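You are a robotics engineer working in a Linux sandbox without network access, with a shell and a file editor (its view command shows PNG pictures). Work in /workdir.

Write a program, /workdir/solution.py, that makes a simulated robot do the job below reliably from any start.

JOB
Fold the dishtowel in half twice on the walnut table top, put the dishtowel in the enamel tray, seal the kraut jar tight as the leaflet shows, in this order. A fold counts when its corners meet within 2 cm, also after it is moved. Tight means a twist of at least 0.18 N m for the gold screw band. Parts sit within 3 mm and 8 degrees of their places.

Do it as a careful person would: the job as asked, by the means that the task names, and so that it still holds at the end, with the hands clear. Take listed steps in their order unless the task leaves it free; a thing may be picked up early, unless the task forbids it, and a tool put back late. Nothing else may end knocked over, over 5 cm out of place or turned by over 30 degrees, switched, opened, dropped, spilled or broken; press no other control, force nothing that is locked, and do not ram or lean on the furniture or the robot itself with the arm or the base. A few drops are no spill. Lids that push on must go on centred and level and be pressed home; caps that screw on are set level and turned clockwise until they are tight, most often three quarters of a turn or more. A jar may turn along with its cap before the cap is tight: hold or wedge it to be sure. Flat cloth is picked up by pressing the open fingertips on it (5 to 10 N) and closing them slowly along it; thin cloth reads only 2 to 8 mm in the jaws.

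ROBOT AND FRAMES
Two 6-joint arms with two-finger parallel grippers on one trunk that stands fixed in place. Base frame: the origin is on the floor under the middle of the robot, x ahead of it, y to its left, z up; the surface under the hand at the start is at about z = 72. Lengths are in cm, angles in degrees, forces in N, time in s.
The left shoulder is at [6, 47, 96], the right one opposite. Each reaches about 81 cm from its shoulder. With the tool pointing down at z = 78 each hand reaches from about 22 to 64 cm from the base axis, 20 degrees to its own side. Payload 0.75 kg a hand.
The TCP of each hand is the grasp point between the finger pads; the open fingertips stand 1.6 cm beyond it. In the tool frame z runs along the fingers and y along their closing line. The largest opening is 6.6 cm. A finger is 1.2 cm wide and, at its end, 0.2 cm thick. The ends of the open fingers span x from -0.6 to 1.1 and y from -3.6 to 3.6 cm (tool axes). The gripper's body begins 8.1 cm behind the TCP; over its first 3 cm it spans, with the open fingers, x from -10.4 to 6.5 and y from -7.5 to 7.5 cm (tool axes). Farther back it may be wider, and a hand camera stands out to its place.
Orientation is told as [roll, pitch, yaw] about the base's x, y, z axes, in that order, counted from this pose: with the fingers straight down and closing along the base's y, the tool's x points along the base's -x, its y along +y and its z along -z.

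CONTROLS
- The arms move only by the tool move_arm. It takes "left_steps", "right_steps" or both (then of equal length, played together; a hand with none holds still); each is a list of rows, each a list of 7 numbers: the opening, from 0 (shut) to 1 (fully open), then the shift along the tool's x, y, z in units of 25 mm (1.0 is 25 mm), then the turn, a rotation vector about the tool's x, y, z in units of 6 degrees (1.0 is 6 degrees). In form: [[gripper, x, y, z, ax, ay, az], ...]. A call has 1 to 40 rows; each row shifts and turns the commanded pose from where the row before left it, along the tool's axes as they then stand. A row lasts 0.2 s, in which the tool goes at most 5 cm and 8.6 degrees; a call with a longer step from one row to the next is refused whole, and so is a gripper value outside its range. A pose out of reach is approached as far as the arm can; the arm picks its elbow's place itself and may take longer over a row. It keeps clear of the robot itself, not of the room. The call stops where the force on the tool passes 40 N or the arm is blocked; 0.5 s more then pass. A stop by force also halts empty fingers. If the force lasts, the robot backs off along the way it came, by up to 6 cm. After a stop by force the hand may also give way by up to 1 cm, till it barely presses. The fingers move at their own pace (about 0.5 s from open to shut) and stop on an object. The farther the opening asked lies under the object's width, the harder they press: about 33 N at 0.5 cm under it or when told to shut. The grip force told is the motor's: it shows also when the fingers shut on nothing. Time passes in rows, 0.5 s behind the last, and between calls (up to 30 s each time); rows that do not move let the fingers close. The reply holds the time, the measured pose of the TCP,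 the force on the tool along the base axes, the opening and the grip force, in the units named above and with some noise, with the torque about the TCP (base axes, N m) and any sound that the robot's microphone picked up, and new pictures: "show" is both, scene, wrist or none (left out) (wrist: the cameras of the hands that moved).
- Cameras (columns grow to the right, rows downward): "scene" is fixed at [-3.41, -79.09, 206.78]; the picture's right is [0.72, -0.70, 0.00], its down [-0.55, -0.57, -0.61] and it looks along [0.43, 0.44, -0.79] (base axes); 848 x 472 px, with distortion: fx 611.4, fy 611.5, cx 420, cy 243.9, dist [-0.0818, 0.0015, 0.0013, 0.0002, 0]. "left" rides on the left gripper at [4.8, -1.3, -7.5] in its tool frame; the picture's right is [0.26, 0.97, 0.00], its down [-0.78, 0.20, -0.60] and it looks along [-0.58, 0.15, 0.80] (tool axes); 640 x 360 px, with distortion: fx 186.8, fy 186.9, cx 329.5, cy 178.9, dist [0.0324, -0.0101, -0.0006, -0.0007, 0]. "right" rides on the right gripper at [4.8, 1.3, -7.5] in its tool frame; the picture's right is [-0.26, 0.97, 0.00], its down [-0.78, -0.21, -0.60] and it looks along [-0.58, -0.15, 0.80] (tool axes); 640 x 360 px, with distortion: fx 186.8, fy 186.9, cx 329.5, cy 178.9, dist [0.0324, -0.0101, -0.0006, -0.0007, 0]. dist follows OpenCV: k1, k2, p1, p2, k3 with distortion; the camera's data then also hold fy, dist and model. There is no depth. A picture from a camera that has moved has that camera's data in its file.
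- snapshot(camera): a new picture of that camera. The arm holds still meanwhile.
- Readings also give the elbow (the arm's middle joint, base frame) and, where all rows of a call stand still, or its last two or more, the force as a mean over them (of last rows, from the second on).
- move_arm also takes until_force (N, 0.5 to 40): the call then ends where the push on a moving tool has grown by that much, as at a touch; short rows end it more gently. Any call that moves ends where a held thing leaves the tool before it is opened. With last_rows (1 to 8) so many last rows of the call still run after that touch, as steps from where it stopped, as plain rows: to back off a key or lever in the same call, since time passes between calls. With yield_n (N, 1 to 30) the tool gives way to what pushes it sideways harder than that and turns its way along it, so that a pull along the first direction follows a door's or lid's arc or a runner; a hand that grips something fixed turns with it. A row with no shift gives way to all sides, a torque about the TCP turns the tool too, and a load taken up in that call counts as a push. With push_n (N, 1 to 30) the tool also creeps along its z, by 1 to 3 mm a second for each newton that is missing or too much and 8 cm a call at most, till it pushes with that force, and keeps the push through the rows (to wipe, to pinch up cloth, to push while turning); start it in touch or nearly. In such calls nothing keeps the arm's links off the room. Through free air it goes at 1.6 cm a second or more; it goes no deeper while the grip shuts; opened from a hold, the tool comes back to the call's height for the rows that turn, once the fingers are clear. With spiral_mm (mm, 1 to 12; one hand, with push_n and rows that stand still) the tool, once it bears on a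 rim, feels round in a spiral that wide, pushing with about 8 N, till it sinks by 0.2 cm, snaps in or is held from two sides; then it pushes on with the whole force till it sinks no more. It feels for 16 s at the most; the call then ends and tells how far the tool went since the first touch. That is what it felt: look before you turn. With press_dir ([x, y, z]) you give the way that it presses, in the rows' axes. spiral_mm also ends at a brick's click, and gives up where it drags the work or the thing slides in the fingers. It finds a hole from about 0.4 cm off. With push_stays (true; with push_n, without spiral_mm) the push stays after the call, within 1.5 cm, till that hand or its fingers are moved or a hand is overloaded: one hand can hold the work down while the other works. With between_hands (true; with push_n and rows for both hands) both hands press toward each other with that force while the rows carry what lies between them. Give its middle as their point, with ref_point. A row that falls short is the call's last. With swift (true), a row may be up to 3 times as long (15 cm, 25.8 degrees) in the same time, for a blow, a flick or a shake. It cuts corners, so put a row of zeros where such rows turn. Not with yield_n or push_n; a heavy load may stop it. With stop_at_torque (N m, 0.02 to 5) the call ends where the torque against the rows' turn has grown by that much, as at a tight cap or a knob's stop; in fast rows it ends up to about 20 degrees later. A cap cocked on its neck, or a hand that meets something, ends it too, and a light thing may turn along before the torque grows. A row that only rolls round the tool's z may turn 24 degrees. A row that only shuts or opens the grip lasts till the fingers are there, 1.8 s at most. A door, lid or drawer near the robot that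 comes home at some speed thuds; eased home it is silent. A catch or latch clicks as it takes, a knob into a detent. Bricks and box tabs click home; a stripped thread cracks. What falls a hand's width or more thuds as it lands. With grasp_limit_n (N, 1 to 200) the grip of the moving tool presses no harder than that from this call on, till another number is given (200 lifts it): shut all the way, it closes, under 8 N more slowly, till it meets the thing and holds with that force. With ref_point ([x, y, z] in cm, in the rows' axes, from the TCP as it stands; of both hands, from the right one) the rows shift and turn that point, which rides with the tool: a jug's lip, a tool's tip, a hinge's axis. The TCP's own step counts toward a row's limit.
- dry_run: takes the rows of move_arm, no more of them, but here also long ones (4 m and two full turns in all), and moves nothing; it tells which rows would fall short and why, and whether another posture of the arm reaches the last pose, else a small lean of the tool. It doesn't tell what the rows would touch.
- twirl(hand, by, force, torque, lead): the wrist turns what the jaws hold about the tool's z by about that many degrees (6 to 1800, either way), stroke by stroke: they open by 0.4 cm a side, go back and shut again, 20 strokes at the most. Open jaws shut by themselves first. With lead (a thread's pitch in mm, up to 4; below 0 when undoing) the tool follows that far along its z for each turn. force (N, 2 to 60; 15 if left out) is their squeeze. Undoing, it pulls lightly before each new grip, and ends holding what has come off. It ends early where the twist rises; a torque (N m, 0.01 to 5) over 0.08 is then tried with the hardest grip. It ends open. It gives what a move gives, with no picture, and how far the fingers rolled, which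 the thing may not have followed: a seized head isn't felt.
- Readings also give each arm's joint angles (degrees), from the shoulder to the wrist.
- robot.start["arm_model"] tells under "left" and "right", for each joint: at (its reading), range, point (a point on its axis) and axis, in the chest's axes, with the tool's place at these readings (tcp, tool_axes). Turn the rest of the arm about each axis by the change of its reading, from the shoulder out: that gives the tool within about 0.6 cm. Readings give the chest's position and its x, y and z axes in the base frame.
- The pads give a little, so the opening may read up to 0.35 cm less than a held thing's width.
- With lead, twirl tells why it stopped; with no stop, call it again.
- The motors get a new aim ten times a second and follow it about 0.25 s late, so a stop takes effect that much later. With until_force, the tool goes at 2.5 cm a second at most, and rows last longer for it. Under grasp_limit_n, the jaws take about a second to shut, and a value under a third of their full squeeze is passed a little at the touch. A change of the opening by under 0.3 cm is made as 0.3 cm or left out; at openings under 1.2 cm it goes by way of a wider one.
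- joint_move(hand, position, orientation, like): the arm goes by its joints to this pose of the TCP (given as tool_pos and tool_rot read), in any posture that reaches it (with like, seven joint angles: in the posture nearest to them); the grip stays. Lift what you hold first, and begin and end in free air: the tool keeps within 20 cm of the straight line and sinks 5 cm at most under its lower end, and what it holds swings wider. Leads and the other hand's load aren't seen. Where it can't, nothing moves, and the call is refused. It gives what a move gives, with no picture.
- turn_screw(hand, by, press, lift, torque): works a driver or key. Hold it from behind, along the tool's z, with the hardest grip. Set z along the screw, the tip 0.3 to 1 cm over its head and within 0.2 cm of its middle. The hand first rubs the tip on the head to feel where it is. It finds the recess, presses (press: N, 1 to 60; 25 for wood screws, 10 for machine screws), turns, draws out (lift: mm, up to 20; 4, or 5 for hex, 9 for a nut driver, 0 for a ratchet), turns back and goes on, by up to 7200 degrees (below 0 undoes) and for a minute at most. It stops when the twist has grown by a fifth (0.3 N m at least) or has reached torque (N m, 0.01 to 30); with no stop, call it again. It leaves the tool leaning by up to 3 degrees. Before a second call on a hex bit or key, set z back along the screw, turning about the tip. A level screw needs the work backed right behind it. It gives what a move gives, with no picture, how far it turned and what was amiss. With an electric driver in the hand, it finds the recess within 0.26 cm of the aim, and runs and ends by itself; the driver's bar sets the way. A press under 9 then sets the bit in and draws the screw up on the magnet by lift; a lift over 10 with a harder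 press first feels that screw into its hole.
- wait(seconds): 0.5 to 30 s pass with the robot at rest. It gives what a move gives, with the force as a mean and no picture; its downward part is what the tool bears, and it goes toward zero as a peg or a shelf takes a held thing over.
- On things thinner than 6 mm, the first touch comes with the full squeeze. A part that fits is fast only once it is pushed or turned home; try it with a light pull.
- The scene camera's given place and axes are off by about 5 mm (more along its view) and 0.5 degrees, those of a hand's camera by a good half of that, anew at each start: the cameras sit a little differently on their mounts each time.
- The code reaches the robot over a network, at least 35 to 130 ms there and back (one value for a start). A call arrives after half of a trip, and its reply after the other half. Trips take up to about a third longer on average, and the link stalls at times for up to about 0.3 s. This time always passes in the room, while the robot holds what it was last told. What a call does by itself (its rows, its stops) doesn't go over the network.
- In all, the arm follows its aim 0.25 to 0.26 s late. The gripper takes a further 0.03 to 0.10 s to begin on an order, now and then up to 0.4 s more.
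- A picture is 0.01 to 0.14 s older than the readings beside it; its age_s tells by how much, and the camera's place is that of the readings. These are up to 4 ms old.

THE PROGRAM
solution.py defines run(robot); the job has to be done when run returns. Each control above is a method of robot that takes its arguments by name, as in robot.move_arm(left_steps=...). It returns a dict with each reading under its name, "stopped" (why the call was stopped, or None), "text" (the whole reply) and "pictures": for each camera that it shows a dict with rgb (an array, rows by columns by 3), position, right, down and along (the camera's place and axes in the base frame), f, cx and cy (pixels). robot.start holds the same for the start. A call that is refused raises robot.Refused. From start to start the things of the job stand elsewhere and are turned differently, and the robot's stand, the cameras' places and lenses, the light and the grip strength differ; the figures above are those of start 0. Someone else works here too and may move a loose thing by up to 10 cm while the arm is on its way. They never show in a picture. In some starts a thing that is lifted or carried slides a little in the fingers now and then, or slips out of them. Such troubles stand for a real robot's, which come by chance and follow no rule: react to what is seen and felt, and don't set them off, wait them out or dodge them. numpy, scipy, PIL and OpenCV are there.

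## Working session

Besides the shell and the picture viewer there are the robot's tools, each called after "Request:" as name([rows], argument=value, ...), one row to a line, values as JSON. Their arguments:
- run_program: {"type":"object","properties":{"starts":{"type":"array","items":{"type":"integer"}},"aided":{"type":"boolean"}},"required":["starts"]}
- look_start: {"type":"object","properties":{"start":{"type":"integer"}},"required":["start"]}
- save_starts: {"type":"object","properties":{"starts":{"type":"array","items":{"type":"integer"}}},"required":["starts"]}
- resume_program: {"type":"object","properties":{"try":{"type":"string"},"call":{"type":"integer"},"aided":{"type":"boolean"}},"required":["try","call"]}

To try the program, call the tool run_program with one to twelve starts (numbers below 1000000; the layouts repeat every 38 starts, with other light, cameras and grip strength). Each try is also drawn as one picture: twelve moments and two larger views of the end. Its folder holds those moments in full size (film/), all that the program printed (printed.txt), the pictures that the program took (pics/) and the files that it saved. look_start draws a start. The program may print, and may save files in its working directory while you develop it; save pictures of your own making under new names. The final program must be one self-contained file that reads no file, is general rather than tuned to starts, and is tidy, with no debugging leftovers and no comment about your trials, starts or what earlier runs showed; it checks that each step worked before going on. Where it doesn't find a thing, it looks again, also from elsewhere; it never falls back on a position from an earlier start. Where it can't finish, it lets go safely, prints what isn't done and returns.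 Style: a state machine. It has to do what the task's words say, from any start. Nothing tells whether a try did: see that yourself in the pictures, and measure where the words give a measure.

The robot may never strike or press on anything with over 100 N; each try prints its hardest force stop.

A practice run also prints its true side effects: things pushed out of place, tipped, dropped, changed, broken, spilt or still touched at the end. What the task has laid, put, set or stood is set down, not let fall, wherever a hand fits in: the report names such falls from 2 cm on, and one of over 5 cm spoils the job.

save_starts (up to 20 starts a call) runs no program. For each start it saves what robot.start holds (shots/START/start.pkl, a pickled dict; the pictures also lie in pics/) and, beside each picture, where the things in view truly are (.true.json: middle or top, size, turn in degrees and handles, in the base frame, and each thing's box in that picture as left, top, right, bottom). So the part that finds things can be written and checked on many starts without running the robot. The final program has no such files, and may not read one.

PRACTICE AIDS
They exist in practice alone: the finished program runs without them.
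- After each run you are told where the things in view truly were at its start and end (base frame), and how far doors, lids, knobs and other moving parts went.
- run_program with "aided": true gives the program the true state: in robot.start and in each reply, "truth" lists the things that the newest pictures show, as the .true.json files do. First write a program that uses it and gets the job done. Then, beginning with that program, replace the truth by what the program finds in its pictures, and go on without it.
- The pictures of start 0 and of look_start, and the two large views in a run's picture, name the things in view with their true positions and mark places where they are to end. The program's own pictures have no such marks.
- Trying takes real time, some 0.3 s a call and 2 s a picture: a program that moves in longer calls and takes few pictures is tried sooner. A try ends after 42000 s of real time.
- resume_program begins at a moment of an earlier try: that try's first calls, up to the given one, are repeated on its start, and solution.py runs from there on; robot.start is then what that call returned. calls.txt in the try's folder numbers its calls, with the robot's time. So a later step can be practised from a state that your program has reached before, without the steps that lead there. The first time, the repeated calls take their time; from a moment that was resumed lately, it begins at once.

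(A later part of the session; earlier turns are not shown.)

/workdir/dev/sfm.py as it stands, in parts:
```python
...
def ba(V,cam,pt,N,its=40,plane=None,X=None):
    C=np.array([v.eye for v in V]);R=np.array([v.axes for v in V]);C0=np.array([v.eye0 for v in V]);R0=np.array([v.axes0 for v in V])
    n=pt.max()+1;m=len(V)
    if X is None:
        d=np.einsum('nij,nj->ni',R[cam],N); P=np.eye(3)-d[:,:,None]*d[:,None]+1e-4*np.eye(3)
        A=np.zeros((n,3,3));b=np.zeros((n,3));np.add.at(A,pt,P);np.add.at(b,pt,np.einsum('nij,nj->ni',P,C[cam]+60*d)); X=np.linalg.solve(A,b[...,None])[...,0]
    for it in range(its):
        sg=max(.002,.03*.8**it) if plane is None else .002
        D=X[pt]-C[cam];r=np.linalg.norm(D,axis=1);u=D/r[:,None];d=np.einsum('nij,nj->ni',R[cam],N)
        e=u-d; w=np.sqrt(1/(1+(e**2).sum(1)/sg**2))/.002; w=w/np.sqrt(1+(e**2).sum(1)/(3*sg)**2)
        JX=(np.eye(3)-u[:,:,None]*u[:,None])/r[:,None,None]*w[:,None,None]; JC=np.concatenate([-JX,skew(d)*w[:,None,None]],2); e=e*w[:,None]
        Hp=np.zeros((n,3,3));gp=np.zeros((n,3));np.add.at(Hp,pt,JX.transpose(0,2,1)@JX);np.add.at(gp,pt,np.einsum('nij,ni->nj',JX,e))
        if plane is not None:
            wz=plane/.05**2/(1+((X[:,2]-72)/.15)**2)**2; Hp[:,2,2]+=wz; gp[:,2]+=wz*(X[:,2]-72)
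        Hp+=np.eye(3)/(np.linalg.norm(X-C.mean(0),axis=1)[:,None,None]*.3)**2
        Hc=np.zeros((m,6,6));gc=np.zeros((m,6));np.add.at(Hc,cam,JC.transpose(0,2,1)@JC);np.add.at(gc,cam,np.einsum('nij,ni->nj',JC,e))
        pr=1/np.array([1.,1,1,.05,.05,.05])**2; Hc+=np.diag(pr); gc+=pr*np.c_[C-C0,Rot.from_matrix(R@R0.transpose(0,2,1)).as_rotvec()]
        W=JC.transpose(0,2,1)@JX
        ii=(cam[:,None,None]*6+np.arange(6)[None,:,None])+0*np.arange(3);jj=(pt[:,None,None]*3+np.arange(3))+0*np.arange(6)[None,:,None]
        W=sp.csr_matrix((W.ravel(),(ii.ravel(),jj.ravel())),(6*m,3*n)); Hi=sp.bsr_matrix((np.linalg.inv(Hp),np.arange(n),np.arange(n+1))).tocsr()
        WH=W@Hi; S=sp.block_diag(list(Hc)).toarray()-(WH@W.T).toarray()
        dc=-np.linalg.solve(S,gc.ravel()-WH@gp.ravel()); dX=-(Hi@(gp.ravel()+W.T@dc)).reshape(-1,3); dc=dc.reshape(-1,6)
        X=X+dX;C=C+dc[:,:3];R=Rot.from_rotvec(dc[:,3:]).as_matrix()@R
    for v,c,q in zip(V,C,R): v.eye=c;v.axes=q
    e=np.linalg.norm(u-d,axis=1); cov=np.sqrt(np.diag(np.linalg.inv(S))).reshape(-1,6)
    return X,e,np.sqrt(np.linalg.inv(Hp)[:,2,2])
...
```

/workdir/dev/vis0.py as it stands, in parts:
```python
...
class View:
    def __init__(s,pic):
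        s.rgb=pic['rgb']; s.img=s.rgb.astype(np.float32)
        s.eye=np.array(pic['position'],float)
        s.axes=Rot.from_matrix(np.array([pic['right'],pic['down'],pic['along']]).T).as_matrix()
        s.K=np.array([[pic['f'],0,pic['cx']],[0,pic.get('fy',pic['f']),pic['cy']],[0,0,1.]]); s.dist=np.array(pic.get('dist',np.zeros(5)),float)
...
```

```bash
mkdir -p /workdir/src /workdir/dev/cal; cd /workdir; python - <<'E'
import pickle,numpy as np
np.set_printoptions(precision=1,suppress=True,linewidth=170)
A=[]
for s in range(38):
    d=pickle.load(open(f'shots/{s}/start.pkl','rb')); A.append(np.r_[d['chest position'],np.ravel(d['chest axes'])[[1,2,5]],d['left_tool_pos'],d['left_tool_rot'],d['right_tool_pos'],d['right_tool_rot'],d['left_gripper_width'],d['pictures']['left']['f'],d['pictures']['right']['f'],d['pictures']['left']['dist'][:2]*100])
A=np.array(A); print(A.min(0));print(A.max(0))
L=pickle.load(open('runs/007_start4/log.pkl','rb'))
for n,k,r in L[2:6]: print(n,{a:b for a,b in k.items() if 'steps' not in a},r['text'][:260].replace('\n',' | '),'...',r['text'][-200:].replace('\n',' | '))
E
cat > src/a_base.py <<'E'
"""Fold a dishtowel twice, lay it in the tray, and seal the kraut jar with its airlock lid.

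Lengths are in cm and angles in degrees. A pose is a pair (position, axes as columns).
"""
import cv2
import numpy as np
from scipy import ndimage, optimize, sparse

X, Y, UP = np.eye(3)
TABLE = 72.0
FINGER = 1.6        # from the TCP to the fingertips
JAWS = 6.6          # largest opening
JOINTS = [0, 1, 3, 4, 5, 6]
POINTING_DOWN = np.diag([-1.0, 1.0, -1.0])


class Trouble(Exception):
    """A step did not work."""


# ---------------------------------------------------------------- geometry

def norm(v):
    return np.linalg.norm(v, axis=-1)


def unit(v):
    v = np.asarray(v, float)
    return v / np.maximum(norm(v), 1e-12)[..., None]


def turn(vector):
    """Rotation matrix of a rotation vector."""
    return cv2.Rodrigues(np.radians(np.asarray(vector, float)))[0]


def turn_of(matrix):
    """Rotation vector of a rotation matrix."""
    half = (matrix - matrix.T)[[2, 0, 1], [1, 2, 0]] / 2
    cosine = (np.trace(matrix) - 1) / 2
    if cosine < -0.99:
        return np.degrees(cv2.Rodrigues(np.ascontiguousarray(matrix))[0].ravel())
    return unit(half) * np.degrees(np.arctan2(norm(half), cosine))


def angle(a, b):
    return np.degrees(np.arccos(np.clip(np.sum(unit(a) * unit(b), -1), -1, 1)))


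def swing(a, b):
    """The smallest rotation that takes direction a to direction b."""
    return turn(unit(np.cross(a, b)) * angle(a, b))


def bearing(v):
    return np.degrees(np.arctan2(v[1], v[0]))


def toward(heading):
    return turn(UP * heading) @ X


def wrap(degrees, period=360):
    return (degrees + period / 2) % period - period / 2


def at_height(point, z):
    return np.array([point[0], point[1], z], float)


def tool_axes(heading, tilt=0.0, roll=0.0):
    """Fingers down with the camera behind them, then tipped forward along the heading."""
    return turn(UP * heading) @ turn(-Y * tilt) @ turn(X * roll) @ POINTING_DOWN


def cross_matrix(v):
    return np.cross(np.eye(3), v[..., None, :])


# ---------------------------------------------------------------- arms

class Arm:
    """Kinematics of one arm, with its calibration and an estimate of its joints' friction.

    A joint moves only once its command leads it by more than its friction holds. The lead
    needed is the middle of that dead band plus or minus its half width; both are tracked.
    """

    STIFFNESS = np.array([140.0, 140, 140, 18, 18, 18])     # N cm per degree
    HALF_BAND = np.array([0.14, 0.0, 0.42, 0.2, 0.2, 0.16])
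    FINEST = np.array([0.012, 0.015, 0.02, 0.05, 0.05, 0.15])

    def __init__(self, name, reading):
        self.name = name
        model = reading["arm_model"][name]
        chest = np.round(reading["chest position"], 1)
        self.home = np.array(model["at"])[JOINTS]
        self.limits = np.array(model["range"])[JOINTS]
        self.pivots = np.array(model["point"])[JOINTS] + chest
        self.hinges = unit(np.array(model["axis"])[JOINTS])
        self.tool = np.array(model["tcp"]) + chest, turn(turn_of(np.array(model["tool_axes"]).T))
        self.shoulder = self.pivots[1]
        self.wrist_length = norm(self.tool[0] - self.pivots[4])
        self.span = norm(self.pivots[2] - self.shoulder) + norm(self.pivots[4] - self.pivots[2])
        self.offsets, self.sag = np.zeros(6), np.zeros(6)
        self.band = np.zeros((6, 2))
        self.band_doubt = np.tile(np.diag([0.5, 0.08]) ** 2, (6, 1, 1))
        self.driven = np.zeros(6)
        self.read(reading)
        self.opening = self.width
        self.forget_command()
        camera = reading["pictures"][name]
        position, axes = self.command
        self.mount = (axes.T @ (camera["position"] - position), axes.T @ camera_axes(camera))

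    def forward(self, q):
        """Tool pose and Jacobian (per degree) for joint angles q."""
        axes, shift, hinges, pivots = np.eye(3), np.zeros(3), [], []
        for hinge, pivot, change in zip(self.hinges, self.pivots, q - self.home):
            hinges.append(axes @ hinge)
            pivots.append(axes @ pivot + shift)
            step = turn(hinge * change)
            shift = shift + axes @ (pivot - step @ pivot)
            axes = axes @ step
        position, hinges = axes @ self.tool[0] + shift, np.array(hinges)
        levers = np.radians(np.cross(hinges, position - np.array(pivots)))
        return position, axes @ self.tool[1], np.vstack([levers.T, hinges.T])

    def inverse(self, position, axes, q):
        for _ in range(60):
            p, r, jacobian = self.forward(q)
            error = np.r_[position - p, turn_of(axes @ r.T)]
            if np.abs(error).max() < 1e-3:
                break
            step = np.linalg.solve(jacobian.T @ jacobian + 1e-5 * np.eye(6), jacobian.T @ error)
            q = q + step * min(1, 15 / np.abs(step).max())
        return q

    def levers(self, q):
        """Lever of the hand's weight about each joint."""
        _, axes, jacobian = self.forward(q)
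        return -np.degrees(jacobian[2]) + np.cross(jacobian[3:].T, 11 * axes[:, 2])[:, 2]

    def true_pose(self, q):
        return self.forward(q + self.offsets + self.sag * self.levers(q))[:2]

    def joints_for(self, position, axes, near=None):
        """Joint readings at which the tool truly has this pose."""
        if near is None:
            near = np.array([0.0, 15, 90, 0, 70, 0])
            near[0] = -bearing(position - self.wrist_length * axes[:, 2] - self.shoulder)
            near[5] = -turn_of(self.forward(near)[1].T @ axes)[2]
        q = self.inverse(position, axes, near + self.offsets) - self.offsets
        return q - self.sag * self.levers(q)

    def reaches(self, position, axes, spare=1.5):
        if norm(position - self.wrist_length * axes[:, 2] - self.shoulder) > self.span - spare:
            return False
        q = self.joints_for(position, axes)
        return bool(np.all((q > self.limits[:, 0] + 4) & (q < self.limits[:, 1] - 4))
                    and norm(self.true_pose(q)[0] - position) < 0.1)

    @property
    def pose(self):
        return self.true_pose(self.q)

    def camera_pose(self, q):
        position, axes = self.true_pose(q)
        return position + axes @ self.mount[0], axes @ self.mount[1]

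    def read(self, reading):
        roll, pitch, yaw = reading[self.name + "_tool_rot"]
        self.q = self.inverse(np.array(reading[self.name + "_tool_pos"]), tool_axes(yaw, -pitch, roll),
                              np.array(reading[self.name + "_joint angles"])[JOINTS])
        self.width = reading[self.name + "_gripper_width"]
        self.force = np.array(reading.get(self.name + "_mean force", reading[self.name + "_wrist_force"]))
        self.torque = np.array(reading[self.name + "_wrist_torque"])

    def forget_command(self):
        """The robot has made the measured pose its commanded one."""
        self.aim = self.q.copy()
        self.command = self.forward(self.aim)[:2]
        self.goal = self.pose
        self.driven = np.zeros(6)
        self.band[:, 0] = 0
        self.band_doubt[:, 0, :] = self.band_doubt[:, :, 0] = 0
        self.band_doubt[:, 0, 0] = 0.3 ** 2

    def dead_band(self, q):
        load = max(self.levers(q)[1], 10)
        middle = self.band[:, 0] + [0, 0.4 - 0.026 * load, 0.05, 0, -0.05, 0]
        half = self.band[:, 1] + self.HALF_BAND + [0, 0.026 * load, 0, 0, 0, 0]
        return middle, np.maximum(half, 0.03)

    def learn_friction(self, before):
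        """Kalman update of the dead bands after a move through free air."""
        middle, half = self.dead_band(self.q)
        moved = self.q - before
        travel = min(norm(moved), 40)
        self.band_doubt += np.diag([0.02 + 0.012 * travel, 0.005 + 0.002 * travel]) ** 2
        for j in np.flatnonzero(self.driven):
            way = self.driven[j]
            stuck = abs(moved[j]) < self.FINEST[j]
            surprise = self.aim[j] - self.q[j] + way * (0.04 * stuck - half[j]) - middle[j]
            row = np.array([1, way])
            gain = self.band_doubt[j] @ row / (row @ self.band_doubt[j] @ row + 0.02 ** 2)
            self.band[j] += gain * surprise
            self.band_doubt[j] -= np.outer(gain, row @ self.band_doubt[j])

    def path(self, pose, count):
        """Poses on the straight way from the present goal, turning the way the wrist allows."""
        (p0, r0), (p1, r1) = self.goal, pose
        spin = 0.0
        if norm(turn_of(r0.T @ r1)) > 45:
            spin = self.joints_for(p0, r0)[5] - self.joints_for(p1, r1)[5]
        rest = turn_of(r0.T @ r1 @ turn(-UP * spin))
        self.goal = np.array(p1, float), r1
        return [(p0 + (p1 - p0) * t, r0 @ turn(rest * t) @ turn(UP * spin * t))
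                for t in np.arange(1, count + 1) / count]

    def rows(self, poses, openings, pushes):
        """Rows that lead each joint by its friction, and by what makes the tool push as asked."""
        rows, expected, q = [], self.q.copy(), self.q
        self.driven = np.zeros(6)
        for pose, opening, push in zip(poses, openings, pushes):
            q = self.joints_for(*pose, q)
            wanted = q + np.degrees(self.forward(q)[2][:3].T @ push) / self.STIFFNESS
            going = np.abs(wanted - expected) > self.FINEST
            self.driven[going] = np.sign(wanted - expected)[going]
            expected[going] = wanted[going]
            middle, half = self.dead_band(q)
            self.aim = np.where(going, wanted + middle + self.driven * half, self.aim)
            position, axes, _ = self.forward(self.aim)
            shift = self.command[1].T @ (position - self.command[0])
            spin = turn_of(self.command[1].T @ axes)
            shift, spin = shift / max(1, norm(shift) / 4.9), spin / max(1, norm(spin) / 8.5)
            self.command = self.command[0] + self.command[1] @ shift, self.command[1] @ turn(spin)
            rows.append([float(np.clip(opening / JAWS, 0, 1)), *(shift / 2.5).tolist(), *(spin / 6).tolist()])
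        return rows
E
cat > src/b_view.py <<'E'


# ---------------------------------------------------------------- pictures and calibration

def camera_axes(picture):
    u, _, vt = np.linalg.svd(np.array([picture["right"], picture["down"], picture["along"]]).T)
    return u @ vt


class View:
    """A picture with the true pose of its camera."""

    def __init__(self, picture, arm=None):
        self.rgb = np.ascontiguousarray(picture["rgb"])
        self.size = np.array(self.rgb.shape[1::-1])
        self.lens = np.array([[picture["f"], 0, picture["cx"]],
                              [0, picture.get("fy", picture["f"]), picture["cy"]], [0, 0, 1.0]])
        self.distortion = np.array(picture.get("dist", np.zeros(5)), float)
        self.eye, self.axes = np.array(picture["position"], float), camera_axes(picture)
        self.arm = arm
        if arm:
            self.q, self.width = arm.q.copy(), arm.width
            self.locate()

    def locate(self):
        self.tool = self.arm.true_pose(self.q)
        self.eye, self.axes = self.arm.camera_pose(self.q)

    def project(self, points):
        local = (points - self.eye) @ self.axes
        depth = np.maximum(local[..., 2], 1e-3)
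        x, y = local[..., 0] / depth, local[..., 1] / depth
        k1, k2, p1, p2, k3 = self.distortion
        r = np.minimum(x * x + y * y, 5.0)
        radial = 1 + r * (k1 + r * (k2 + r * k3))
        bent = np.stack([x * radial + 2 * p1 * x * y + p2 * (r + 2 * x * x),
                         y * radial + 2 * p2 * x * y + p1 * (r + 2 * y * y)], -1)
        return bent * np.diag(self.lens)[:2] + self.lens[:2, 2]

    def rays(self, pixels):
        pixels = np.asarray(pixels, float)
        flat = cv2.undistortPointsIter(pixels.reshape(-1, 1, 2), self.lens, self.distortion,
                                       None, None, (3, 20, 1e-6)).reshape(pixels.shape)
        return unit(np.concatenate([flat, np.ones_like(flat[..., :1])], -1) @ self.axes.T)

    def on_plane(self, pixels, z):
        rays = self.rays(pixels)
        return self.eye + rays * (z - self.eye[2]) / np.minimum(rays[..., 2:], -1e-3)

    def inside(self, pixels, margin=2):
        return np.all((pixels > margin) & (pixels < self.size - 1 - margin), -1)

    def sample(self, pixels, image=None):
        image = (self.rgb if image is None else image).astype(np.float32)
        grid = pixels.astype(np.float32).reshape(len(pixels), -1, 2)
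        values = cv2.remap(image, grid, None, cv2.INTER_LINEAR, borderMode=cv2.BORDER_REPLICATE)
        return values.reshape(pixels.shape[:-1] + image.shape[2:])


def feature_tracks(views):
    """Features seen in three or more views, as (view, feature, ray in camera axes) arrays."""
    sift = cv2.SIFT_create(1500, 3, 0.012, 15)
    pixels, looks, rays = [], [], []
    for view in views:
        grey = (255 * (cv2.cvtColor(view.rgb, cv2.COLOR_RGB2GRAY) / 255) ** 0.6).astype(np.uint8)
        keys, look = sift.detectAndCompute(grey, None)
        pixels.append(np.array([key.pt for key in keys]) - 0.25)
        looks.append(np.sqrt(look / look.sum(1, keepdims=True)))
        rays.append(view.rays(pixels[-1]))
    local = [ray @ view.axes for ray, view in zip(rays, views)]
    first = np.cumsum([0] + [len(p) for p in pixels])
    links = []
    for a, b in zip(*np.tril_indices(len(views), -1)):
        if views[a].axes[:, 2] @ views[b].axes[:, 2] < 0.3:
            continue
        likeness = looks[a] @ looks[b].T
        i, j = np.arange(len(likeness)), likeness.argmax(1)
        best, keep = likeness[i, j], likeness.argmax(0)[j] == i
        likeness[i, j] = 0
        keep &= 1 - best < 0.7 * (1 - likeness.max(1))
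        keep &= norm(pixels[a] - pixels[b][j]) > 3
        epipolar = np.cross(rays[a], unit(views[b].eye - views[a].eye))
        keep &= np.abs(np.sum(unit(epipolar) * rays[b][j], 1)) < 0.2
        i, j = i[keep], j[keep]
        if len(i) < 14:
            continue
        _, agree = cv2.findEssentialMat(local[a][i, :2] / local[a][i, 2:], local[b][j, :2] / local[b][j, 2:],
                                        np.eye(3), cv2.RANSAC, 0.999, 0.005)
        if agree is not None and np.count_nonzero(agree) >= 12:
            links.append(np.c_[i + first[a], j + first[b]][agree.ravel() > 0])
    if not links:
        raise Trouble("the hand cameras see nothing to calibrate on")
    graph = sparse.coo_matrix((np.ones(sum(map(len, links))), tuple(np.vstack(links).T)), (first[-1],) * 2)
    label = sparse.csgraph.connected_components(graph, directed=False)[1]
    keep = np.bincount(label)[label] >= 3
    seen_in = np.repeat(np.arange(len(views)), np.diff(first))
    return seen_in[keep], np.unique(label[keep], return_inverse=True)[1], np.vstack(local)[keep]


def calibrate(arms, views):
    """Fit joint offsets, sag and camera mounts by bundle adjustment; returns the share of features that agree."""
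    seen_in, feature, local = feature_tracks(views)
    mounts = [arm.mount for arm in arms]
    expected = np.tile(np.r_[np.zeros(12), 0.003, 0.002, 0.03], len(arms))
    spread = np.tile(np.r_[1, 1, 1, 2.5, 2.5, 2.5, [0.35] * 6, 0.001, 0.001, 0.01], len(arms))

    def cameras(values):
        for arm, mount, v in zip(arms, mounts, values.reshape(len(arms), -1)):
            arm.offsets, arm.sag = v[:6], np.array([0, v[12], v[13], v[14], v[14], 0])
            arm.mount = mount[0] + v[6:9], turn(v[9:12]) @ mount[1]
        poses = [view.arm.camera_pose(view.q) for view in views]
        return np.array([p[0] for p in poses]), np.array([p[1] for p in poses])

    def summed(terms, index):
        total = np.zeros((index.max() + 1,) + terms.shape[1:])
        np.add.at(total, index, terms)
        return total

    values = expected.copy()
    eyes, axes = cameras(values)
    rays = np.einsum("nij,nj->ni", axes[seen_in], local)
    across = np.eye(3) * 1.0003 - rays[:, :, None] * rays[:, None]
    points = np.linalg.solve(summed(across, feature),
                             summed(across @ (eyes[seen_in] + 60 * rays)[..., None], feature))[..., 0]
    for step in range(45):
        if step % 5 == 0:
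            moves = []
            for nudge in np.eye(len(values)) * 1e-3:
                e, a = cameras(values + nudge)
                moves.append(np.c_[e - eyes, np.radians([turn_of(r) for r in a @ axes.transpose(0, 2, 1)])])
            moves = np.stack(moves, -1) / 1e-3
        rays = np.einsum("nij,nj->ni", axes[seen_in], local)
        reach = points[feature] - eyes[seen_in]
        miss = unit(reach) - rays
        scale = max(0.002, 0.06 * 0.87 ** step)
        weight = (1 / (1 + (norm(miss) / scale) ** 2) ** 2 / 0.004 ** 2)[:, None, None]
        by_point = (np.eye(3) - unit(reach)[:, :, None] * unit(reach)[:, None]) / norm(reach)[:, None, None]
        by_value = np.concatenate([-by_point, cross_matrix(rays)], 2) @ moves[seen_in]
        normal = summed(weight * by_point @ by_point, feature)
        normal += np.eye(3) / (0.3 * norm(points - eyes.mean(0)))[:, None, None] ** 2
        pull = summed(weight * by_point @ miss[..., None], feature)
        if step >= 30:
            height = points[:, 2] - TABLE
            on_table = 1 / 0.1 ** 2 / (1 + (height / 0.15) ** 2) ** 3
            normal[:, 2, 2] += on_table
            pull[:, 2, 0] += on_table * height
        coupling, inverse = summed(weight * by_point @ by_value, feature), np.linalg.inv(normal)
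        weighted, eliminated = (weight * by_value).reshape(-1, len(values)), (inverse @ coupling)
        system = (weighted.T @ by_value.reshape(weighted.shape) + np.diag(spread ** -2.0)
                  - coupling.reshape(-1, len(values)).T @ eliminated.reshape(-1, len(values)))
        slope = (weighted.T @ miss.ravel() + (values - expected) / spread ** 2
                 - eliminated.reshape(-1, len(values)).T @ pull.ravel())
        change = -np.linalg.solve(system, slope)
        points -= (inverse @ pull)[..., 0] + eliminated @ change
        values = values + change
        eyes, axes = cameras(values)
    for view in views:
        view.locate()
    calibrate.debug = values, points, np.linalg.inv(system), len(miss) #DEV
    return np.mean(norm(miss) < 0.004)
E
cat > dev/tcal.py <<'E'
import pickle,sys,time
exec(open('../src/a_base.py').read()+open('../src/b_view.py').read())
np.set_printoptions(precision=2,suppress=True,linewidth=190)
for run in sys.argv[1:]:
    L=pickle.load(open(f'../runs/{run}/log.pkl','rb')); P=[]
    for sub in(range(1,31),range(1,31,3),range(1,16)):
        arms=[Arm(h,L[0][2]) for h in('left','right')]; V=[]
        for i in sub:
            for a in arms: a.read(L[i][2]); V.append(View(L[i][2]['pictures'][a.name],a))
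        t=time.time(); s=calibrate(arms,V); v,pts,cov,n=calibrate.debug
        z=pts[:,2][abs(pts[:,2]-72)<.5]
        P.append([[np.r_[a.true_pose(a.inverse(np.array([45,sg*y,76.]),tool_axes(-sg*20),a.q))[0]*10,turn_of(a.true_pose(a.inverse(np.array([45,sg*y,76.]),tool_axes(-sg*20),a.q))[1]@tool_axes(-sg*20).T)] for y in(20,)] for a,sg in zip(arms,(1,-1))])
        print(run,len(V),n,'inl %.2f t %.0f'%(s,time.time()-t),len(z),np.median(z).round(2),'sag',v[12:15]*1000,v[27:]*1000,'d',(np.array(P[-1])-P[0]).ravel())
        if len(P)==1: print('   ',v[:12],v[15:27])
E
cd dev; python tcal.py 008_start3 008_start5 008_start14
```

```text
[ -0.   -0.   96.    0.    0.    0.   30.5  17.1  99.9   0.1   0.3  -0.2  27.7  -9.5  97.1  -0.8   0.3   0.    6.6 186.8 186.8   3.2  -1. ]
[  0.    0.   96.    0.    0.    0.   44.9  44.1 109.9   0.5   0.8   0.1  35.4   2.4 106.5  -0.5   0.6   0.2   6.6 186.8 186.8   3.2  -1. ]
move_arm {'push_n': 7} time_s: 5.6 | left_tool_pos: [45.94, 18.9, 73.73] | left_tool_rot: [0.7, 0.0, -90.1] | left_wrist_force: [-5.2, 5.0, 15.0] | left_mean force: [-1.03, 0.88, 7.24] | left_wrist_torque: [0.28, 0.54, -0.08] | left_gripper_width: 5.34 | left_grip_force: 0.6 | left_joint angles: [3 ... tool's z of: [120.0, -230.0] | right joints allow a turn about the tool's z of: [230.0, -120.0] | chest position: [-0.02, -0.0, 96.0] | chest axes: [[1.0, 0.0, 0.0004], [0.0, 1.0, 0.0], [-0.0004, 0.0, 1.0]]
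move_arm {'push_n': 7, 'show': 'wrist'} time_s: 16.3 | left_tool_pos: [46.11, 18.71, 73.74] | left_tool_rot: [1.4, -0.3, -90.2] | left_wrist_force: [3.0, -1.4, 13.3] | left_wrist_torque: [0.3, 0.34, 0.01] | left_gripper_width: 0.21 | left_grip_force: 27.3 | left_joint angles: [35.4, 45.4, 0.0, 84.2, -0.7, 49.1, - ... tool's z of: [120.0, -230.0] | right joints allow a turn about the tool's z of: [230.0, -120.0] | chest position: [-0.02, -0.0, 96.0] | chest axes: [[1.0, 0.0, 0.0004], [0.0, 1.0, 0.0], [-0.0004, 0.0, 1.0]]
move_arm {'show': 'scene'} time_s: 17.9 | left_tool_pos: [44.67, 18.97, 77.52] | left_tool_rot: [-2.1, 1.2, -90.2] | left_wrist_force: [5.3, -7.2, -7.5] | left_wrist_torque: [-0.17, -0.32, -0.02] | left_gripper_width: 0.19 | left_grip_force: 26.7 | left_joint angles: [35.8, 40.8, 0.0, 84.5, 0.3, 57.1 ... out the tool's z of: [120.0, -230.0] | right joints allow a turn about the tool's z of: [230.0, -120.0] | chest position: [0.01, -0.0, 96.0] | chest axes: [[1.0, 0.0, 0.0], [0.0, 1.0, 0.0], [0.0, 0.0, 1.0]]
move_arm {'show': 'scene'} time_s: 20.2 | left_tool_pos: [48.3, 18.78, 88.08] | left_tool_rot: [-3.0, 1.6, -90.0] | left_wrist_force: [-4.1, 1.3, -7.4] | left_wrist_torque: [-0.25, -0.22, 0.08] | left_gripper_width: 0.19 | left_grip_force: 27.0 | left_joint angles: [33.6, 37.9, 0.0, 67.6, 0.3, 77.9,  ... out the tool's z of: [110.0, -230.0] | right joints allow a turn about the tool's z of: [230.0, -110.0] | chest position: [0.01, -0.0, 96.0] | chest axes: [[1.0, 0.0, 0.0], [0.0, 1.0, 0.0], [0.0, 0.0, 1.0]]
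008_start3 60 22800 inl 0.72 t 128 868 72.0 sag [ 2.82  1.92 28.65] [ 2.99  1.47 -5.74] d [0. 0. 0. 0. 0. 0. 0. 0. 0. 0. 0. 0.]
    [ 0.8   0.11 -0.56 -2.04  0.94  3.32  0.31 -0.34 -0.16 -0.14 -0.14 -0.04] [ 0.57 -0.04  0.11 -0.74 -1.06 -2.44  0.31  0.02 -0.03  0.17 -0.25 -0.04]
008_start3 20 1717 inl 0.82 t 16 87 72.0 sag [ 3.01  2.06 31.69] [ 3.    1.92 25.6 ] d [ 0.78  0.36  0.94 -0.06 -0.15 -0.01 -0.22  2.25  1.1   0.07 -0.07 -0.04]
008_start3 30 8915 inl 0.83 t 33 363 72.0 sag [ 3.18  2.07 28.88] [ 3.25  1.85 11.91] d [ 0.35  1.22  2.31  0.11  0.01 -0.01  2.   -0.43 -2.21 -0.2   0.11  0.1 ]
008_start5 60 22405 inl 0.76 t 116 983 72.0 sag [ 2.86  1.88 19.23] [ 2.51  1.83 22.82] d [0. 0. 0. 0. 0. 0. 0. 0. 0. 0. 0. 0.]
    [ 0.84 -0.4   0.21 -1.92  0.45 -0.05 -0.01  0.27  0.54 -0.04  0.25 -0.02] [-0.98 -0.18 -0.47  1.92  3.28 -2.19 -0.56  0.27  0.32  0.12  0.02 -0.08]
008_start5 20 1647 inl 0.82 t 16 114 72.0 sag [ 2.9   2.06 26.71] [ 2.97  2.   29.54] d [ 0.56  0.43  0.13  0.03 -0.02  0.07 -0.98  1.37 -0.64  0.05 -0.05  0.11]
008_start5 30 9344 inl 0.85 t 29 453 72.0 sag [ 2.95  1.9  21.01] [ 2.86  1.97 28.57] d [-0.49 -0.47  0.28 -0.01 -0.01 -0.06  0.49 -1.46 -0.26  0.01 -0.02 -0.14]
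008_start14 60 20385 inl 0.66 t 133 501 72.0 sag [ 3.44  1.44 14.42] [ 2.97  1.99 27.61] d [0. 0. 0. 0. 0. 0. 0. 0. 0. 0. 0. 0.]
    [ 0.57 -0.32  0.48 -2.21 -0.63  1.87  0.42 -0.07  0.1  -0.2  -0.42 -0.04] [ 0.73 -0.07 -0.16 -1.2  -0.91  1.85  0.34  0.31 -0.28  0.19  0.13  0.02]
008_start14 20 1703 inl 0.77 t 16 50 72.0 sag [ 2.87  1.92 30.45] [ 3.03  2.01 29.39] d [ 0.19  0.61 -1.86  0.07  0.1   0.03 -0.01 -0.52 -1.74 -0.04  0.12 -0.06]
008_start14 30 7446 inl 0.78 t 32 242 72.0 sag [ 3.2   1.92 24.22] [ 3.05  1.99 31.75] d [ 0.26  0.74 -0.33  0.04  0.07  0.13  0.81 -0.21 -1.14 -0.02 -0.02 -0.02]
```

```bash
cd /workdir/dev; cat > tcal2.py <<'E'
import pickle,sys,time
src=open('../src/a_base.py').read()+open('../src/b_view.py').read()
# add lens terms (offline check only)
src=src.replace("    def cameras(values):\n","    expected=np.r_[expected,np.zeros(10)]; spread=np.r_[spread,[.01]*10]; local0=local.copy(); xy=local[:,:2]/local[:,2:]; r2=(xy**2).sum(1)[:,None]; right=np.array([v.arm is arms[1] for v in views])[seen_in]\n    B=np.stack([xy,xy*r2,xy*r2**2,xy*2*xy[:,1:]+r2*[0,1],xy*2*xy[:,:1]+r2*[1,0]],-1); B=np.concatenate([B*~right[:,None,None],B*right[:,None,None]],2); B=np.concatenate([B,0*B[:,:1]],1)*local[:,2,None,None]; B=B-local[:,:,None]*np.einsum('ni,nij->nj',local,B)[:,None]\n    def cameras(values):\n        values=values[:30]\n")
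src=src.replace('        rays = np.einsum("nij,nj->ni", axes[seen_in], local)\n        reach','        local=unit(local0+B@values[30:]); rays = np.einsum("nij,nj->ni", axes[seen_in], local)\n        reach')
src=src.replace("        normal = summed(weight * by_point @ by_point","        by_value[:,:,30:]=-axes[seen_in]@B\n        normal = summed(weight * by_point @ by_point")
src=src.replace("if step >= 30","if step >= 300")
exec(src)
np.set_printoptions(precision=2,suppress=True,linewidth=190)
for run in sys.argv[1:]:
    L=pickle.load(open(f'../runs/{run}/log.pkl','rb')); P=[]
    for sub in([i for i in range(1,31) if i%3],):
        arms=[Arm(h,L[0][2]) for h in('left','right')]; V=[]
        for i in sub:
            for a in arms: a.read(L[i][2]); V.append(View(L[i][2]['pictures'][a.name],a))
        t=time.time(); s=calibrate(arms,V); v,pts,cov,n=calibrate.debug
        z=pts[:,2][(abs(pts[:,2]-72)<.7)&(pts[:,0]>28)&(pts[:,0]<62)]
        print(run,n,s,'z',np.percentile(z,[25,50,75]),'lens',v[30:]*1000,'sd',np.sqrt(np.diag(cov))[30:35]*1000); print('   ',v[:12],v[15:27],np.sqrt(np.diag(cov))[:12])
E
OMP_NUM_THREADS=1 python tcal2.py 008_start3 > /tmp/a & OMP_NUM_THREADS=1 python tcal2.py 008_start5 008_start14; wait; cat /tmp/a
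```

```text
008_start5 9753 0.7985235312211627 z [72.   72.12 72.29] lens [-3.51 -0.65  0.2  -0.37 -0.7  -3.1  -0.23 -0.25 -0.83 -0.41] sd [1.98 1.6  0.44 0.36 0.36]
    [ 0.91 -0.4   0.11 -1.94  0.55  0.03  0.05  0.23  0.46 -0.09  0.19 -0.02] [-1.01 -0.29 -0.38  1.94  3.32 -2.25 -0.48  0.28  0.15  0.1  -0.08 -0.08] [0.09 0.14 0.13 0.04 0.1  0.35 0.04 0.04 0.08 0.05 0.05 0.35]
008_start14 8889 0.7217909776127799 z [71.7  71.97 72.27] lens [ 0.49 -1.34  0.32 -0.78 -0.57  3.44 -0.18 -0.24 -0.46 -0.33] sd [2.15 1.61 0.41 0.35 0.38]
    [ 0.38 -0.19  0.5  -2.2  -0.7   1.88  0.39 -0.1   0.21 -0.28 -0.42 -0.04] [ 0.74  0.24 -0.33 -1.2  -1.    1.83  0.32  0.21 -0.07  0.08  0.12  0.03] [0.11 0.15 0.14 0.03 0.11 0.35 0.05 0.04 0.1  0.05 0.05 0.35]
008_start3 10027 0.7853794754163758 z [71.58 71.79 72.18] lens [ 3.28  0.42 -0.3  -1.9  -0.7  -2.75 -1.62  0.31 -0.02 -0.9 ] sd [2.14 1.69 0.44 0.39 0.4 ]
    [ 0.62  0.4  -0.37 -2.04  0.76  3.42  0.2  -0.36  0.05 -0.27 -0.17 -0.04] [ 0.49  0.44  0.02 -0.72 -1.24 -2.43  0.34 -0.04  0.1   0.04 -0.2  -0.04] [0.09 0.14 0.15 0.04 0.11 0.35 0.05 0.04 0.1  0.06 0.06 0.35]
```

```bash
cd /workdir; python - <<'E'
import pickle
d=pickle.load(open('shots/5/start.pkl','rb')); print(d['pictures']['left']['dist'].tolist(), d['pictures']['left']['right'].tolist()); print(open('shots/5/pics/000_left.json').read()[:500])
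s=open('src/b_view.py').read()
s=s.replace('''    """Features seen in three or more views, as (view, feature, ray in camera axes) arrays."""''','''    """Features seen in three or more views, as arrays of view, feature, ray in camera axes and colour."""''')
s=s.replace('''    return seen_in[keep], np.unique(label[keep], return_inverse=True)[1], np.vstack(local)[keep]
''','''    colours = np.vstack([view.sample(p, cv2.blur(view.rgb, (5, 5))) for view, p in zip(views, pixels)])
    return seen_in[keep], np.unique(label[keep], return_inverse=True)[1], np.vstack(local)[keep], colours[keep]
''')
s=s.replace("seen_in, feature, local = feature_tracks","seen_in, feature, local, colours = feature_tracks")
s=s.replace('''        if step >= 30:
            height = points[:, 2] - TABLE
            on_table = 1 / 0.1 ** 2 / (1 + (height / 0.15) ** 2) ** 3
''','''        if step >= 25:
            height = points[:, 2] - TABLE - 0.2 * cloth
            on_table = (wood | cloth) / 0.1 ** 2 / (1 + (height / max(0.15, 0.6 * 0.9 ** (step - 25))) ** 2) ** 2
''')
s=s.replace('''    values = expected.copy()
''','''    red, green, blue = summed(colours, feature).T
    wood, cloth = (red > 1.2 * green) & (red < 2.2 * green) & (green < 1.5 * blue), green > 1.6 * red
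    values = expected.copy()
''')
open('src/b_view.py','w').write(s)
E
cat > src/c_rig.py <<'E'


# ---------------------------------------------------------------- moving

class Rig:
    """The robot, moved in true poses."""

    def __init__(self, robot):
        self.robot = robot
        self.left, self.right = self.arms = [Arm(name, robot.start) for name in ("left", "right")]
        self.stopped = None

    def call(self, control, **arguments):
        reply = getattr(self.robot, control)(**arguments)
        if "left_tool_pos" in reply:
            for arm in self.arms:
                arm.read(reply)
        return reply

    def look(self, arm):
        return View(self.call("snapshot", camera=arm.name)["pictures"][arm.name], arm)

    def move(self, plans, speed=14.0, free=True, still=0, **options):
        """Lead each arm in plans through its list of poses, all in step. Returns the reply.

        A pose may carry two more items: the opening to arrive with, and the force to push with.
        With free set the hands are taken to touch nothing, so that their lag tells of friction.
        """
        tracks = {arm: ([], [], []) for arm in plans}
        for stage in zip(*plans.values()):
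            count = int(max(1, *(max(np.ceil(norm(way[0] - arm.goal[0]) / (0.2 * speed)),
                                     np.ceil(arm.turn_to(way[:2]) / min(6.5, 0.5 * speed + 1)))
                                 for arm, way in zip(plans, stage))))
            for arm, way in zip(plans, stage):
                opening = arm.opening if len(way) < 3 or way[2] is None else way[2]
                push = way[3] if len(way) > 3 else np.zeros(3)
                poses, openings, pushes = tracks[arm]
                poses.extend(arm.path(way[:2], count))
                openings.extend(np.linspace(arm.opening, opening, count + 1)[1:])
                pushes.extend(np.linspace(arm.push, push, count + 1)[1:])
                arm.opening, arm.push = opening, push
        before = {arm: arm.q for arm in plans}
        rows = {arm: arm.rows(*track) for arm, track in tracks.items()}
        for listed in rows.values():
            listed.extend([[listed[-1][0]] + [0] * 6] * still)
        total = len(next(iter(rows.values())))
        show = options.pop("show", None)
        for part in np.array_split(np.arange(total), -(-total // 40)):
            if show and part[-1] == total - 1:
                options["show"] = show
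            steps = {arm.name + "_steps": [listed[i] for i in part] for arm, listed in rows.items()}
            reply = self.call("move_arm", **steps, **options)
            self.stopped = reply["stopped"]
            if self.stopped:
                break
        for arm in plans:
            if self.stopped:
                arm.forget_command()
            elif free:
                arm.learn_friction(before[arm])
        return reply

    def settle(self, arms, within=0.05, tries=6):
        """Correct the hands until they are at their goals. Returns the largest error left."""
        for attempt in range(tries + 1):
            errors = [arm.error() for arm in arms]
            off = [arm for arm, error in zip(arms, errors) if error > within]
            if not off or attempt == tries:
                return max(errors)
            self.move({arm: [arm.goal] for arm in off}, still=1)


CALIBRATION_POSES = [       # of the left hand: x, y, z, heading, tilt, roll
    (33, 16, 98, -25, 15, 0), (38, 15, 91, -40, 15, 10), (46, 16, 89, -50, 5, -10), (48, 20, 90, -10, 5, -14),
    (42, 22, 95, 0, 25, 0), (32, 24, 91, 15, 10, 14), (29, 34, 97, 5, 28, 0), (32, 42, 90, -15, 5, -14),
    (38, 48, 96, -30, 25, 8), (48, 46, 90, -65, 8, 14), (52, 38, 92, -40, 15, -8), (46, 36, 102, -5, 25, 0),
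    (44, 32, 90, 35, 5, 0), (38, 28, 100, -20, 5, 0),
]


def survey(rig):
    """Take both hand cameras round the table and return their views."""
    views = []
    for x, y, z, heading, tilt, roll in CALIBRATION_POSES:
        reply = rig.move({arm: [(np.array([x, side * y, z]), tool_axes(side * heading, tilt, side * roll), JAWS)]
                          for arm, side in ((rig.left, 1), (rig.right, -1))}, still=1, show="wrist")
        views += [View(reply["pictures"][arm.name], arm) for arm in rig.arms if arm.name in reply["pictures"]]
    return views
E
python - <<'E'
s=open('/workdir/src/a_base.py').read()
s=s.replace('''    def path(self, pose, count):
        """Poses on the straight way from the present goal, turning the way the wrist allows."""
        (p0, r0), (p1, r1) = self.goal, pose
        spin = 0.0
        if norm(turn_of(r0.T @ r1)) > 45:
            spin = self.joints_for(p0, r0)[5] - self.joints_for(p1, r1)[5]
        rest = turn_of(r0.T @ r1 @ turn(-UP * spin))
''','''    def error(self):
        """How far the fingers are from their goal."""
        (p0, r0), (p1, r1) = self.pose, self.goal
        return norm(p1 - p0) + 2 * np.radians(norm(turn_of(r0.T @ r1)))

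    def split_turn(self, pose):
        """The turn from the goal to a pose, as a swing and a spin that the wrist's range allows."""
        whole, spin = self.goal[1].T @ pose[1], 0.0
        if norm(turn_of(whole)) > 45:
            spin = self.joints_for(*self.goal)[5] - self.joints_for(*pose)[5]
        return turn_of(whole @ turn(-UP * spin)), spin

    def turn_to(self, pose):
        rest, spin = self.split_turn(pose)
        return norm(rest + UP * spin)

    def path(self, pose, count):
        """Poses on the straight way from the goal to a pose, which becomes the goal."""
        (p0, r0), (p1, r1) = self.goal, pose
        rest, spin = self.split_turn(pose)
''')
s=s.replace('''        self.goal = self.pose
        self.driven''','''        self.goal, self.push = self.pose, np.zeros(3)
        self.driven''')
open('/workdir/src/a_base.py','w').write(s)
E
cat > dev/harness.py <<'E'


# ================================================================ DEV HARNESS
import os, pickle, time, traceback
np.set_printoptions(precision=2, suppress=True, linewidth=200)
START = int(os.getcwd().split("start")[-1].split("_")[0]) if "start" in os.getcwd() else -1
LOGF = open('log.txt', 'w') if START >= 0 else None
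class Tap:
    def __init__(s, r): s.r = r; s.start = r.start; s.Refused = r.Refused; s.log = [('start', {}, r.start, None)]; s.last = r.start; s.T = {}; s.rig = None; s.up(r.start)
    def up(s, r):
        for t in r.get('truth') or []: s.T[t['name']] = t
    def __getattr__(s, n):
        def f(**k):
            r = getattr(s.r, n)(**k); s.up(r)
            s.log.append((n, k, r, [(a.aim.copy(), a.goal, a.band.copy()) for a in s.rig.arms] if s.rig else None))
            if 'time_s' in r: s.last = r
            if r.get('stopped'): log('   STOP', r['stopped'][:150])
            return r
        return f
TAP = None
def log(*a):
    if LOGF: print(f"[{len(TAP.log)-1} t{TAP.last['time_s']:.0f}]" if TAP else '', *a, file=LOGF, flush=True)
def cached_calibration(rig, force=False):
    f = f'/workdir/dev/cal/{START}.pkl'
    if os.path.exists(f) and not force:
        for a, c in zip(rig.arms, pickle.load(open(f, 'rb'))): a.offsets, a.sag, a.mount = c
        views = None
    else:
        views = survey(rig); t = time.time(); s = calibrate(rig.arms, views); v, pts, cov, n = calibrate.debug
        log('calibrated', n, s, time.time() - t, v[:12], v[15:27], np.sqrt(np.diag(cov))[:12])
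        pickle.dump([(a.offsets, a.sag, a.mount) for a in rig.arms], open(f, 'wb'))
    for a in rig.arms: a.goal = a.pose
    return views
def run(robot):
    global TAP
    TAP = Tap(robot)
    try: experiment(TAP)
    except Exception: log(traceback.format_exc()); print(traceback.format_exc()[-400:])
    finally: pickle.dump(TAP.log, open('log.pkl', 'wb'))
def new_rig(tap):
    tap.rig = Rig(tap); return tap.rig
E
cat > dev/x1.py <<'E'
def experiment(tap):
    rig=new_rig(tap); cached_calibration(rig); rng=np.random.default_rng(0); L,R=rig.arms
    def err(a): return np.r_[(a.pose[0]-a.goal[0])*10, turn_of(a.pose[1]@a.goal[1].T)]
    base={L:np.array([42,14,88.]),R:np.array([42,-14,88.])}; ax={L:tool_axes(-40),R:tool_axes(40)}
    for i,s in enumerate([0,3,3,1,1,.3,.3,.1,.1]):
        rig.move({a:[(base[a]+rng.uniform(-s,s,3),ax[a])] for a in rig.arms},still=1); log('step',s,err(L),err(R))
        for k in range(4):
            rig.move({a:[a.goal] for a in rig.arms},still=1); log('     ',err(L),err(R))
            if max(a.error() for a in rig.arms)<.03: break
    log(L.band.T,R.band.T)
    C=np.array(tap.T['dishtowel']['own_corners']); c=C.mean(0)
    P={L:at_height(c+[-4,13,0],76),R:at_height(c+[-4,-13,0],76)}
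    rig.move({a:[(P[a],ax[a],0)] for a in rig.arms}); rig.settle(rig.arms)
    for z in(75,74.4,74.1,73.9,73.7,73.5):
        rig.move({a:[(at_height(P[a],z),ax[a])] for a in rig.arms},still=2,free=z>74,speed=5); log('z',z,err(L),L.force,err(R),R.force)
    for F in(5,10,15,20):
        rig.move({a:[(at_height(P[a],73.8),ax[a],None,-UP*F)] for a in rig.arms},still=2,free=False); log('F',F,err(L),L.force,err(R),R.force)
    rig.move({a:[(at_height(P[a],75),ax[a])] for a in rig.arms},still=2,speed=5); log('up',err(L),L.force,err(R),R.force)
    rig.move({a:[(at_height(P[a],74.2),ax[a])] for a in rig.arms},still=2,speed=5); log('down',err(L),L.force,err(R),R.force)
    rig.move({a:[a.goal] for a in rig.arms},still=8,free=False,push_n=10); log('push_n',err(L),L.force,err(R),R.force)
    rig.call('wait',seconds=1); log('wait',err(L),L.force,err(R),R.force)
    rig.move({a:[(at_height(P[a],78),ax[a])] for a in rig.arms},still=2,speed=5); log('up',err(L),L.force,err(R),R.force); log(L.band.T,R.band.T)
    p,r,_=L.forward(L.joints_for(at_height(P[L],82),ax[L])); e=np.degrees([np.arctan2((r@POINTING_DOWN)[2,1],(r@POINTING_DOWN)[2,2]),-np.arcsin((r@POINTING_DOWN)[2,0]),np.arctan2((r@POINTING_DOWN)[1,0],(r@POINTING_DOWN)[0,0])])
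    rep=rig.call('joint_move',hand='left',position=p.tolist(),orientation=e.tolist()); log('jm',p,e,rep['left_tool_pos'],rep['left_tool_rot'],rep['text'][:150])
E
cat > mk.sh <<'E'
#!/bin/sh
# usage: mk.sh EXPERIMENT
cd /workdir; (cat src/[a-y]_*.py; cat dev/harness.py dev/$1.py) > solution.py; python -c "import solution"
E
chmod +x mk.sh; ./mk.sh x1
```

```text
[0.0324, -0.0101, -0.0006, -0.0007, 0.0] [-0.2556, 0.9667, 0.0077]
{"position": [28.46, 29.42, 110.8], "right": [-0.2556, 0.9667, 0.0077], "down": [0.7791, 0.2013, 0.5937], "along": [0.5724, 0.1577, -0.8047], "f": 186.8, "cx": 329.5, "cy": 178.9, "fy": 186.9, "dist": [0.0324, -0.0101, -0.0006, -0.0007, 0], "model": "radial", "age_s": 0.018}
```

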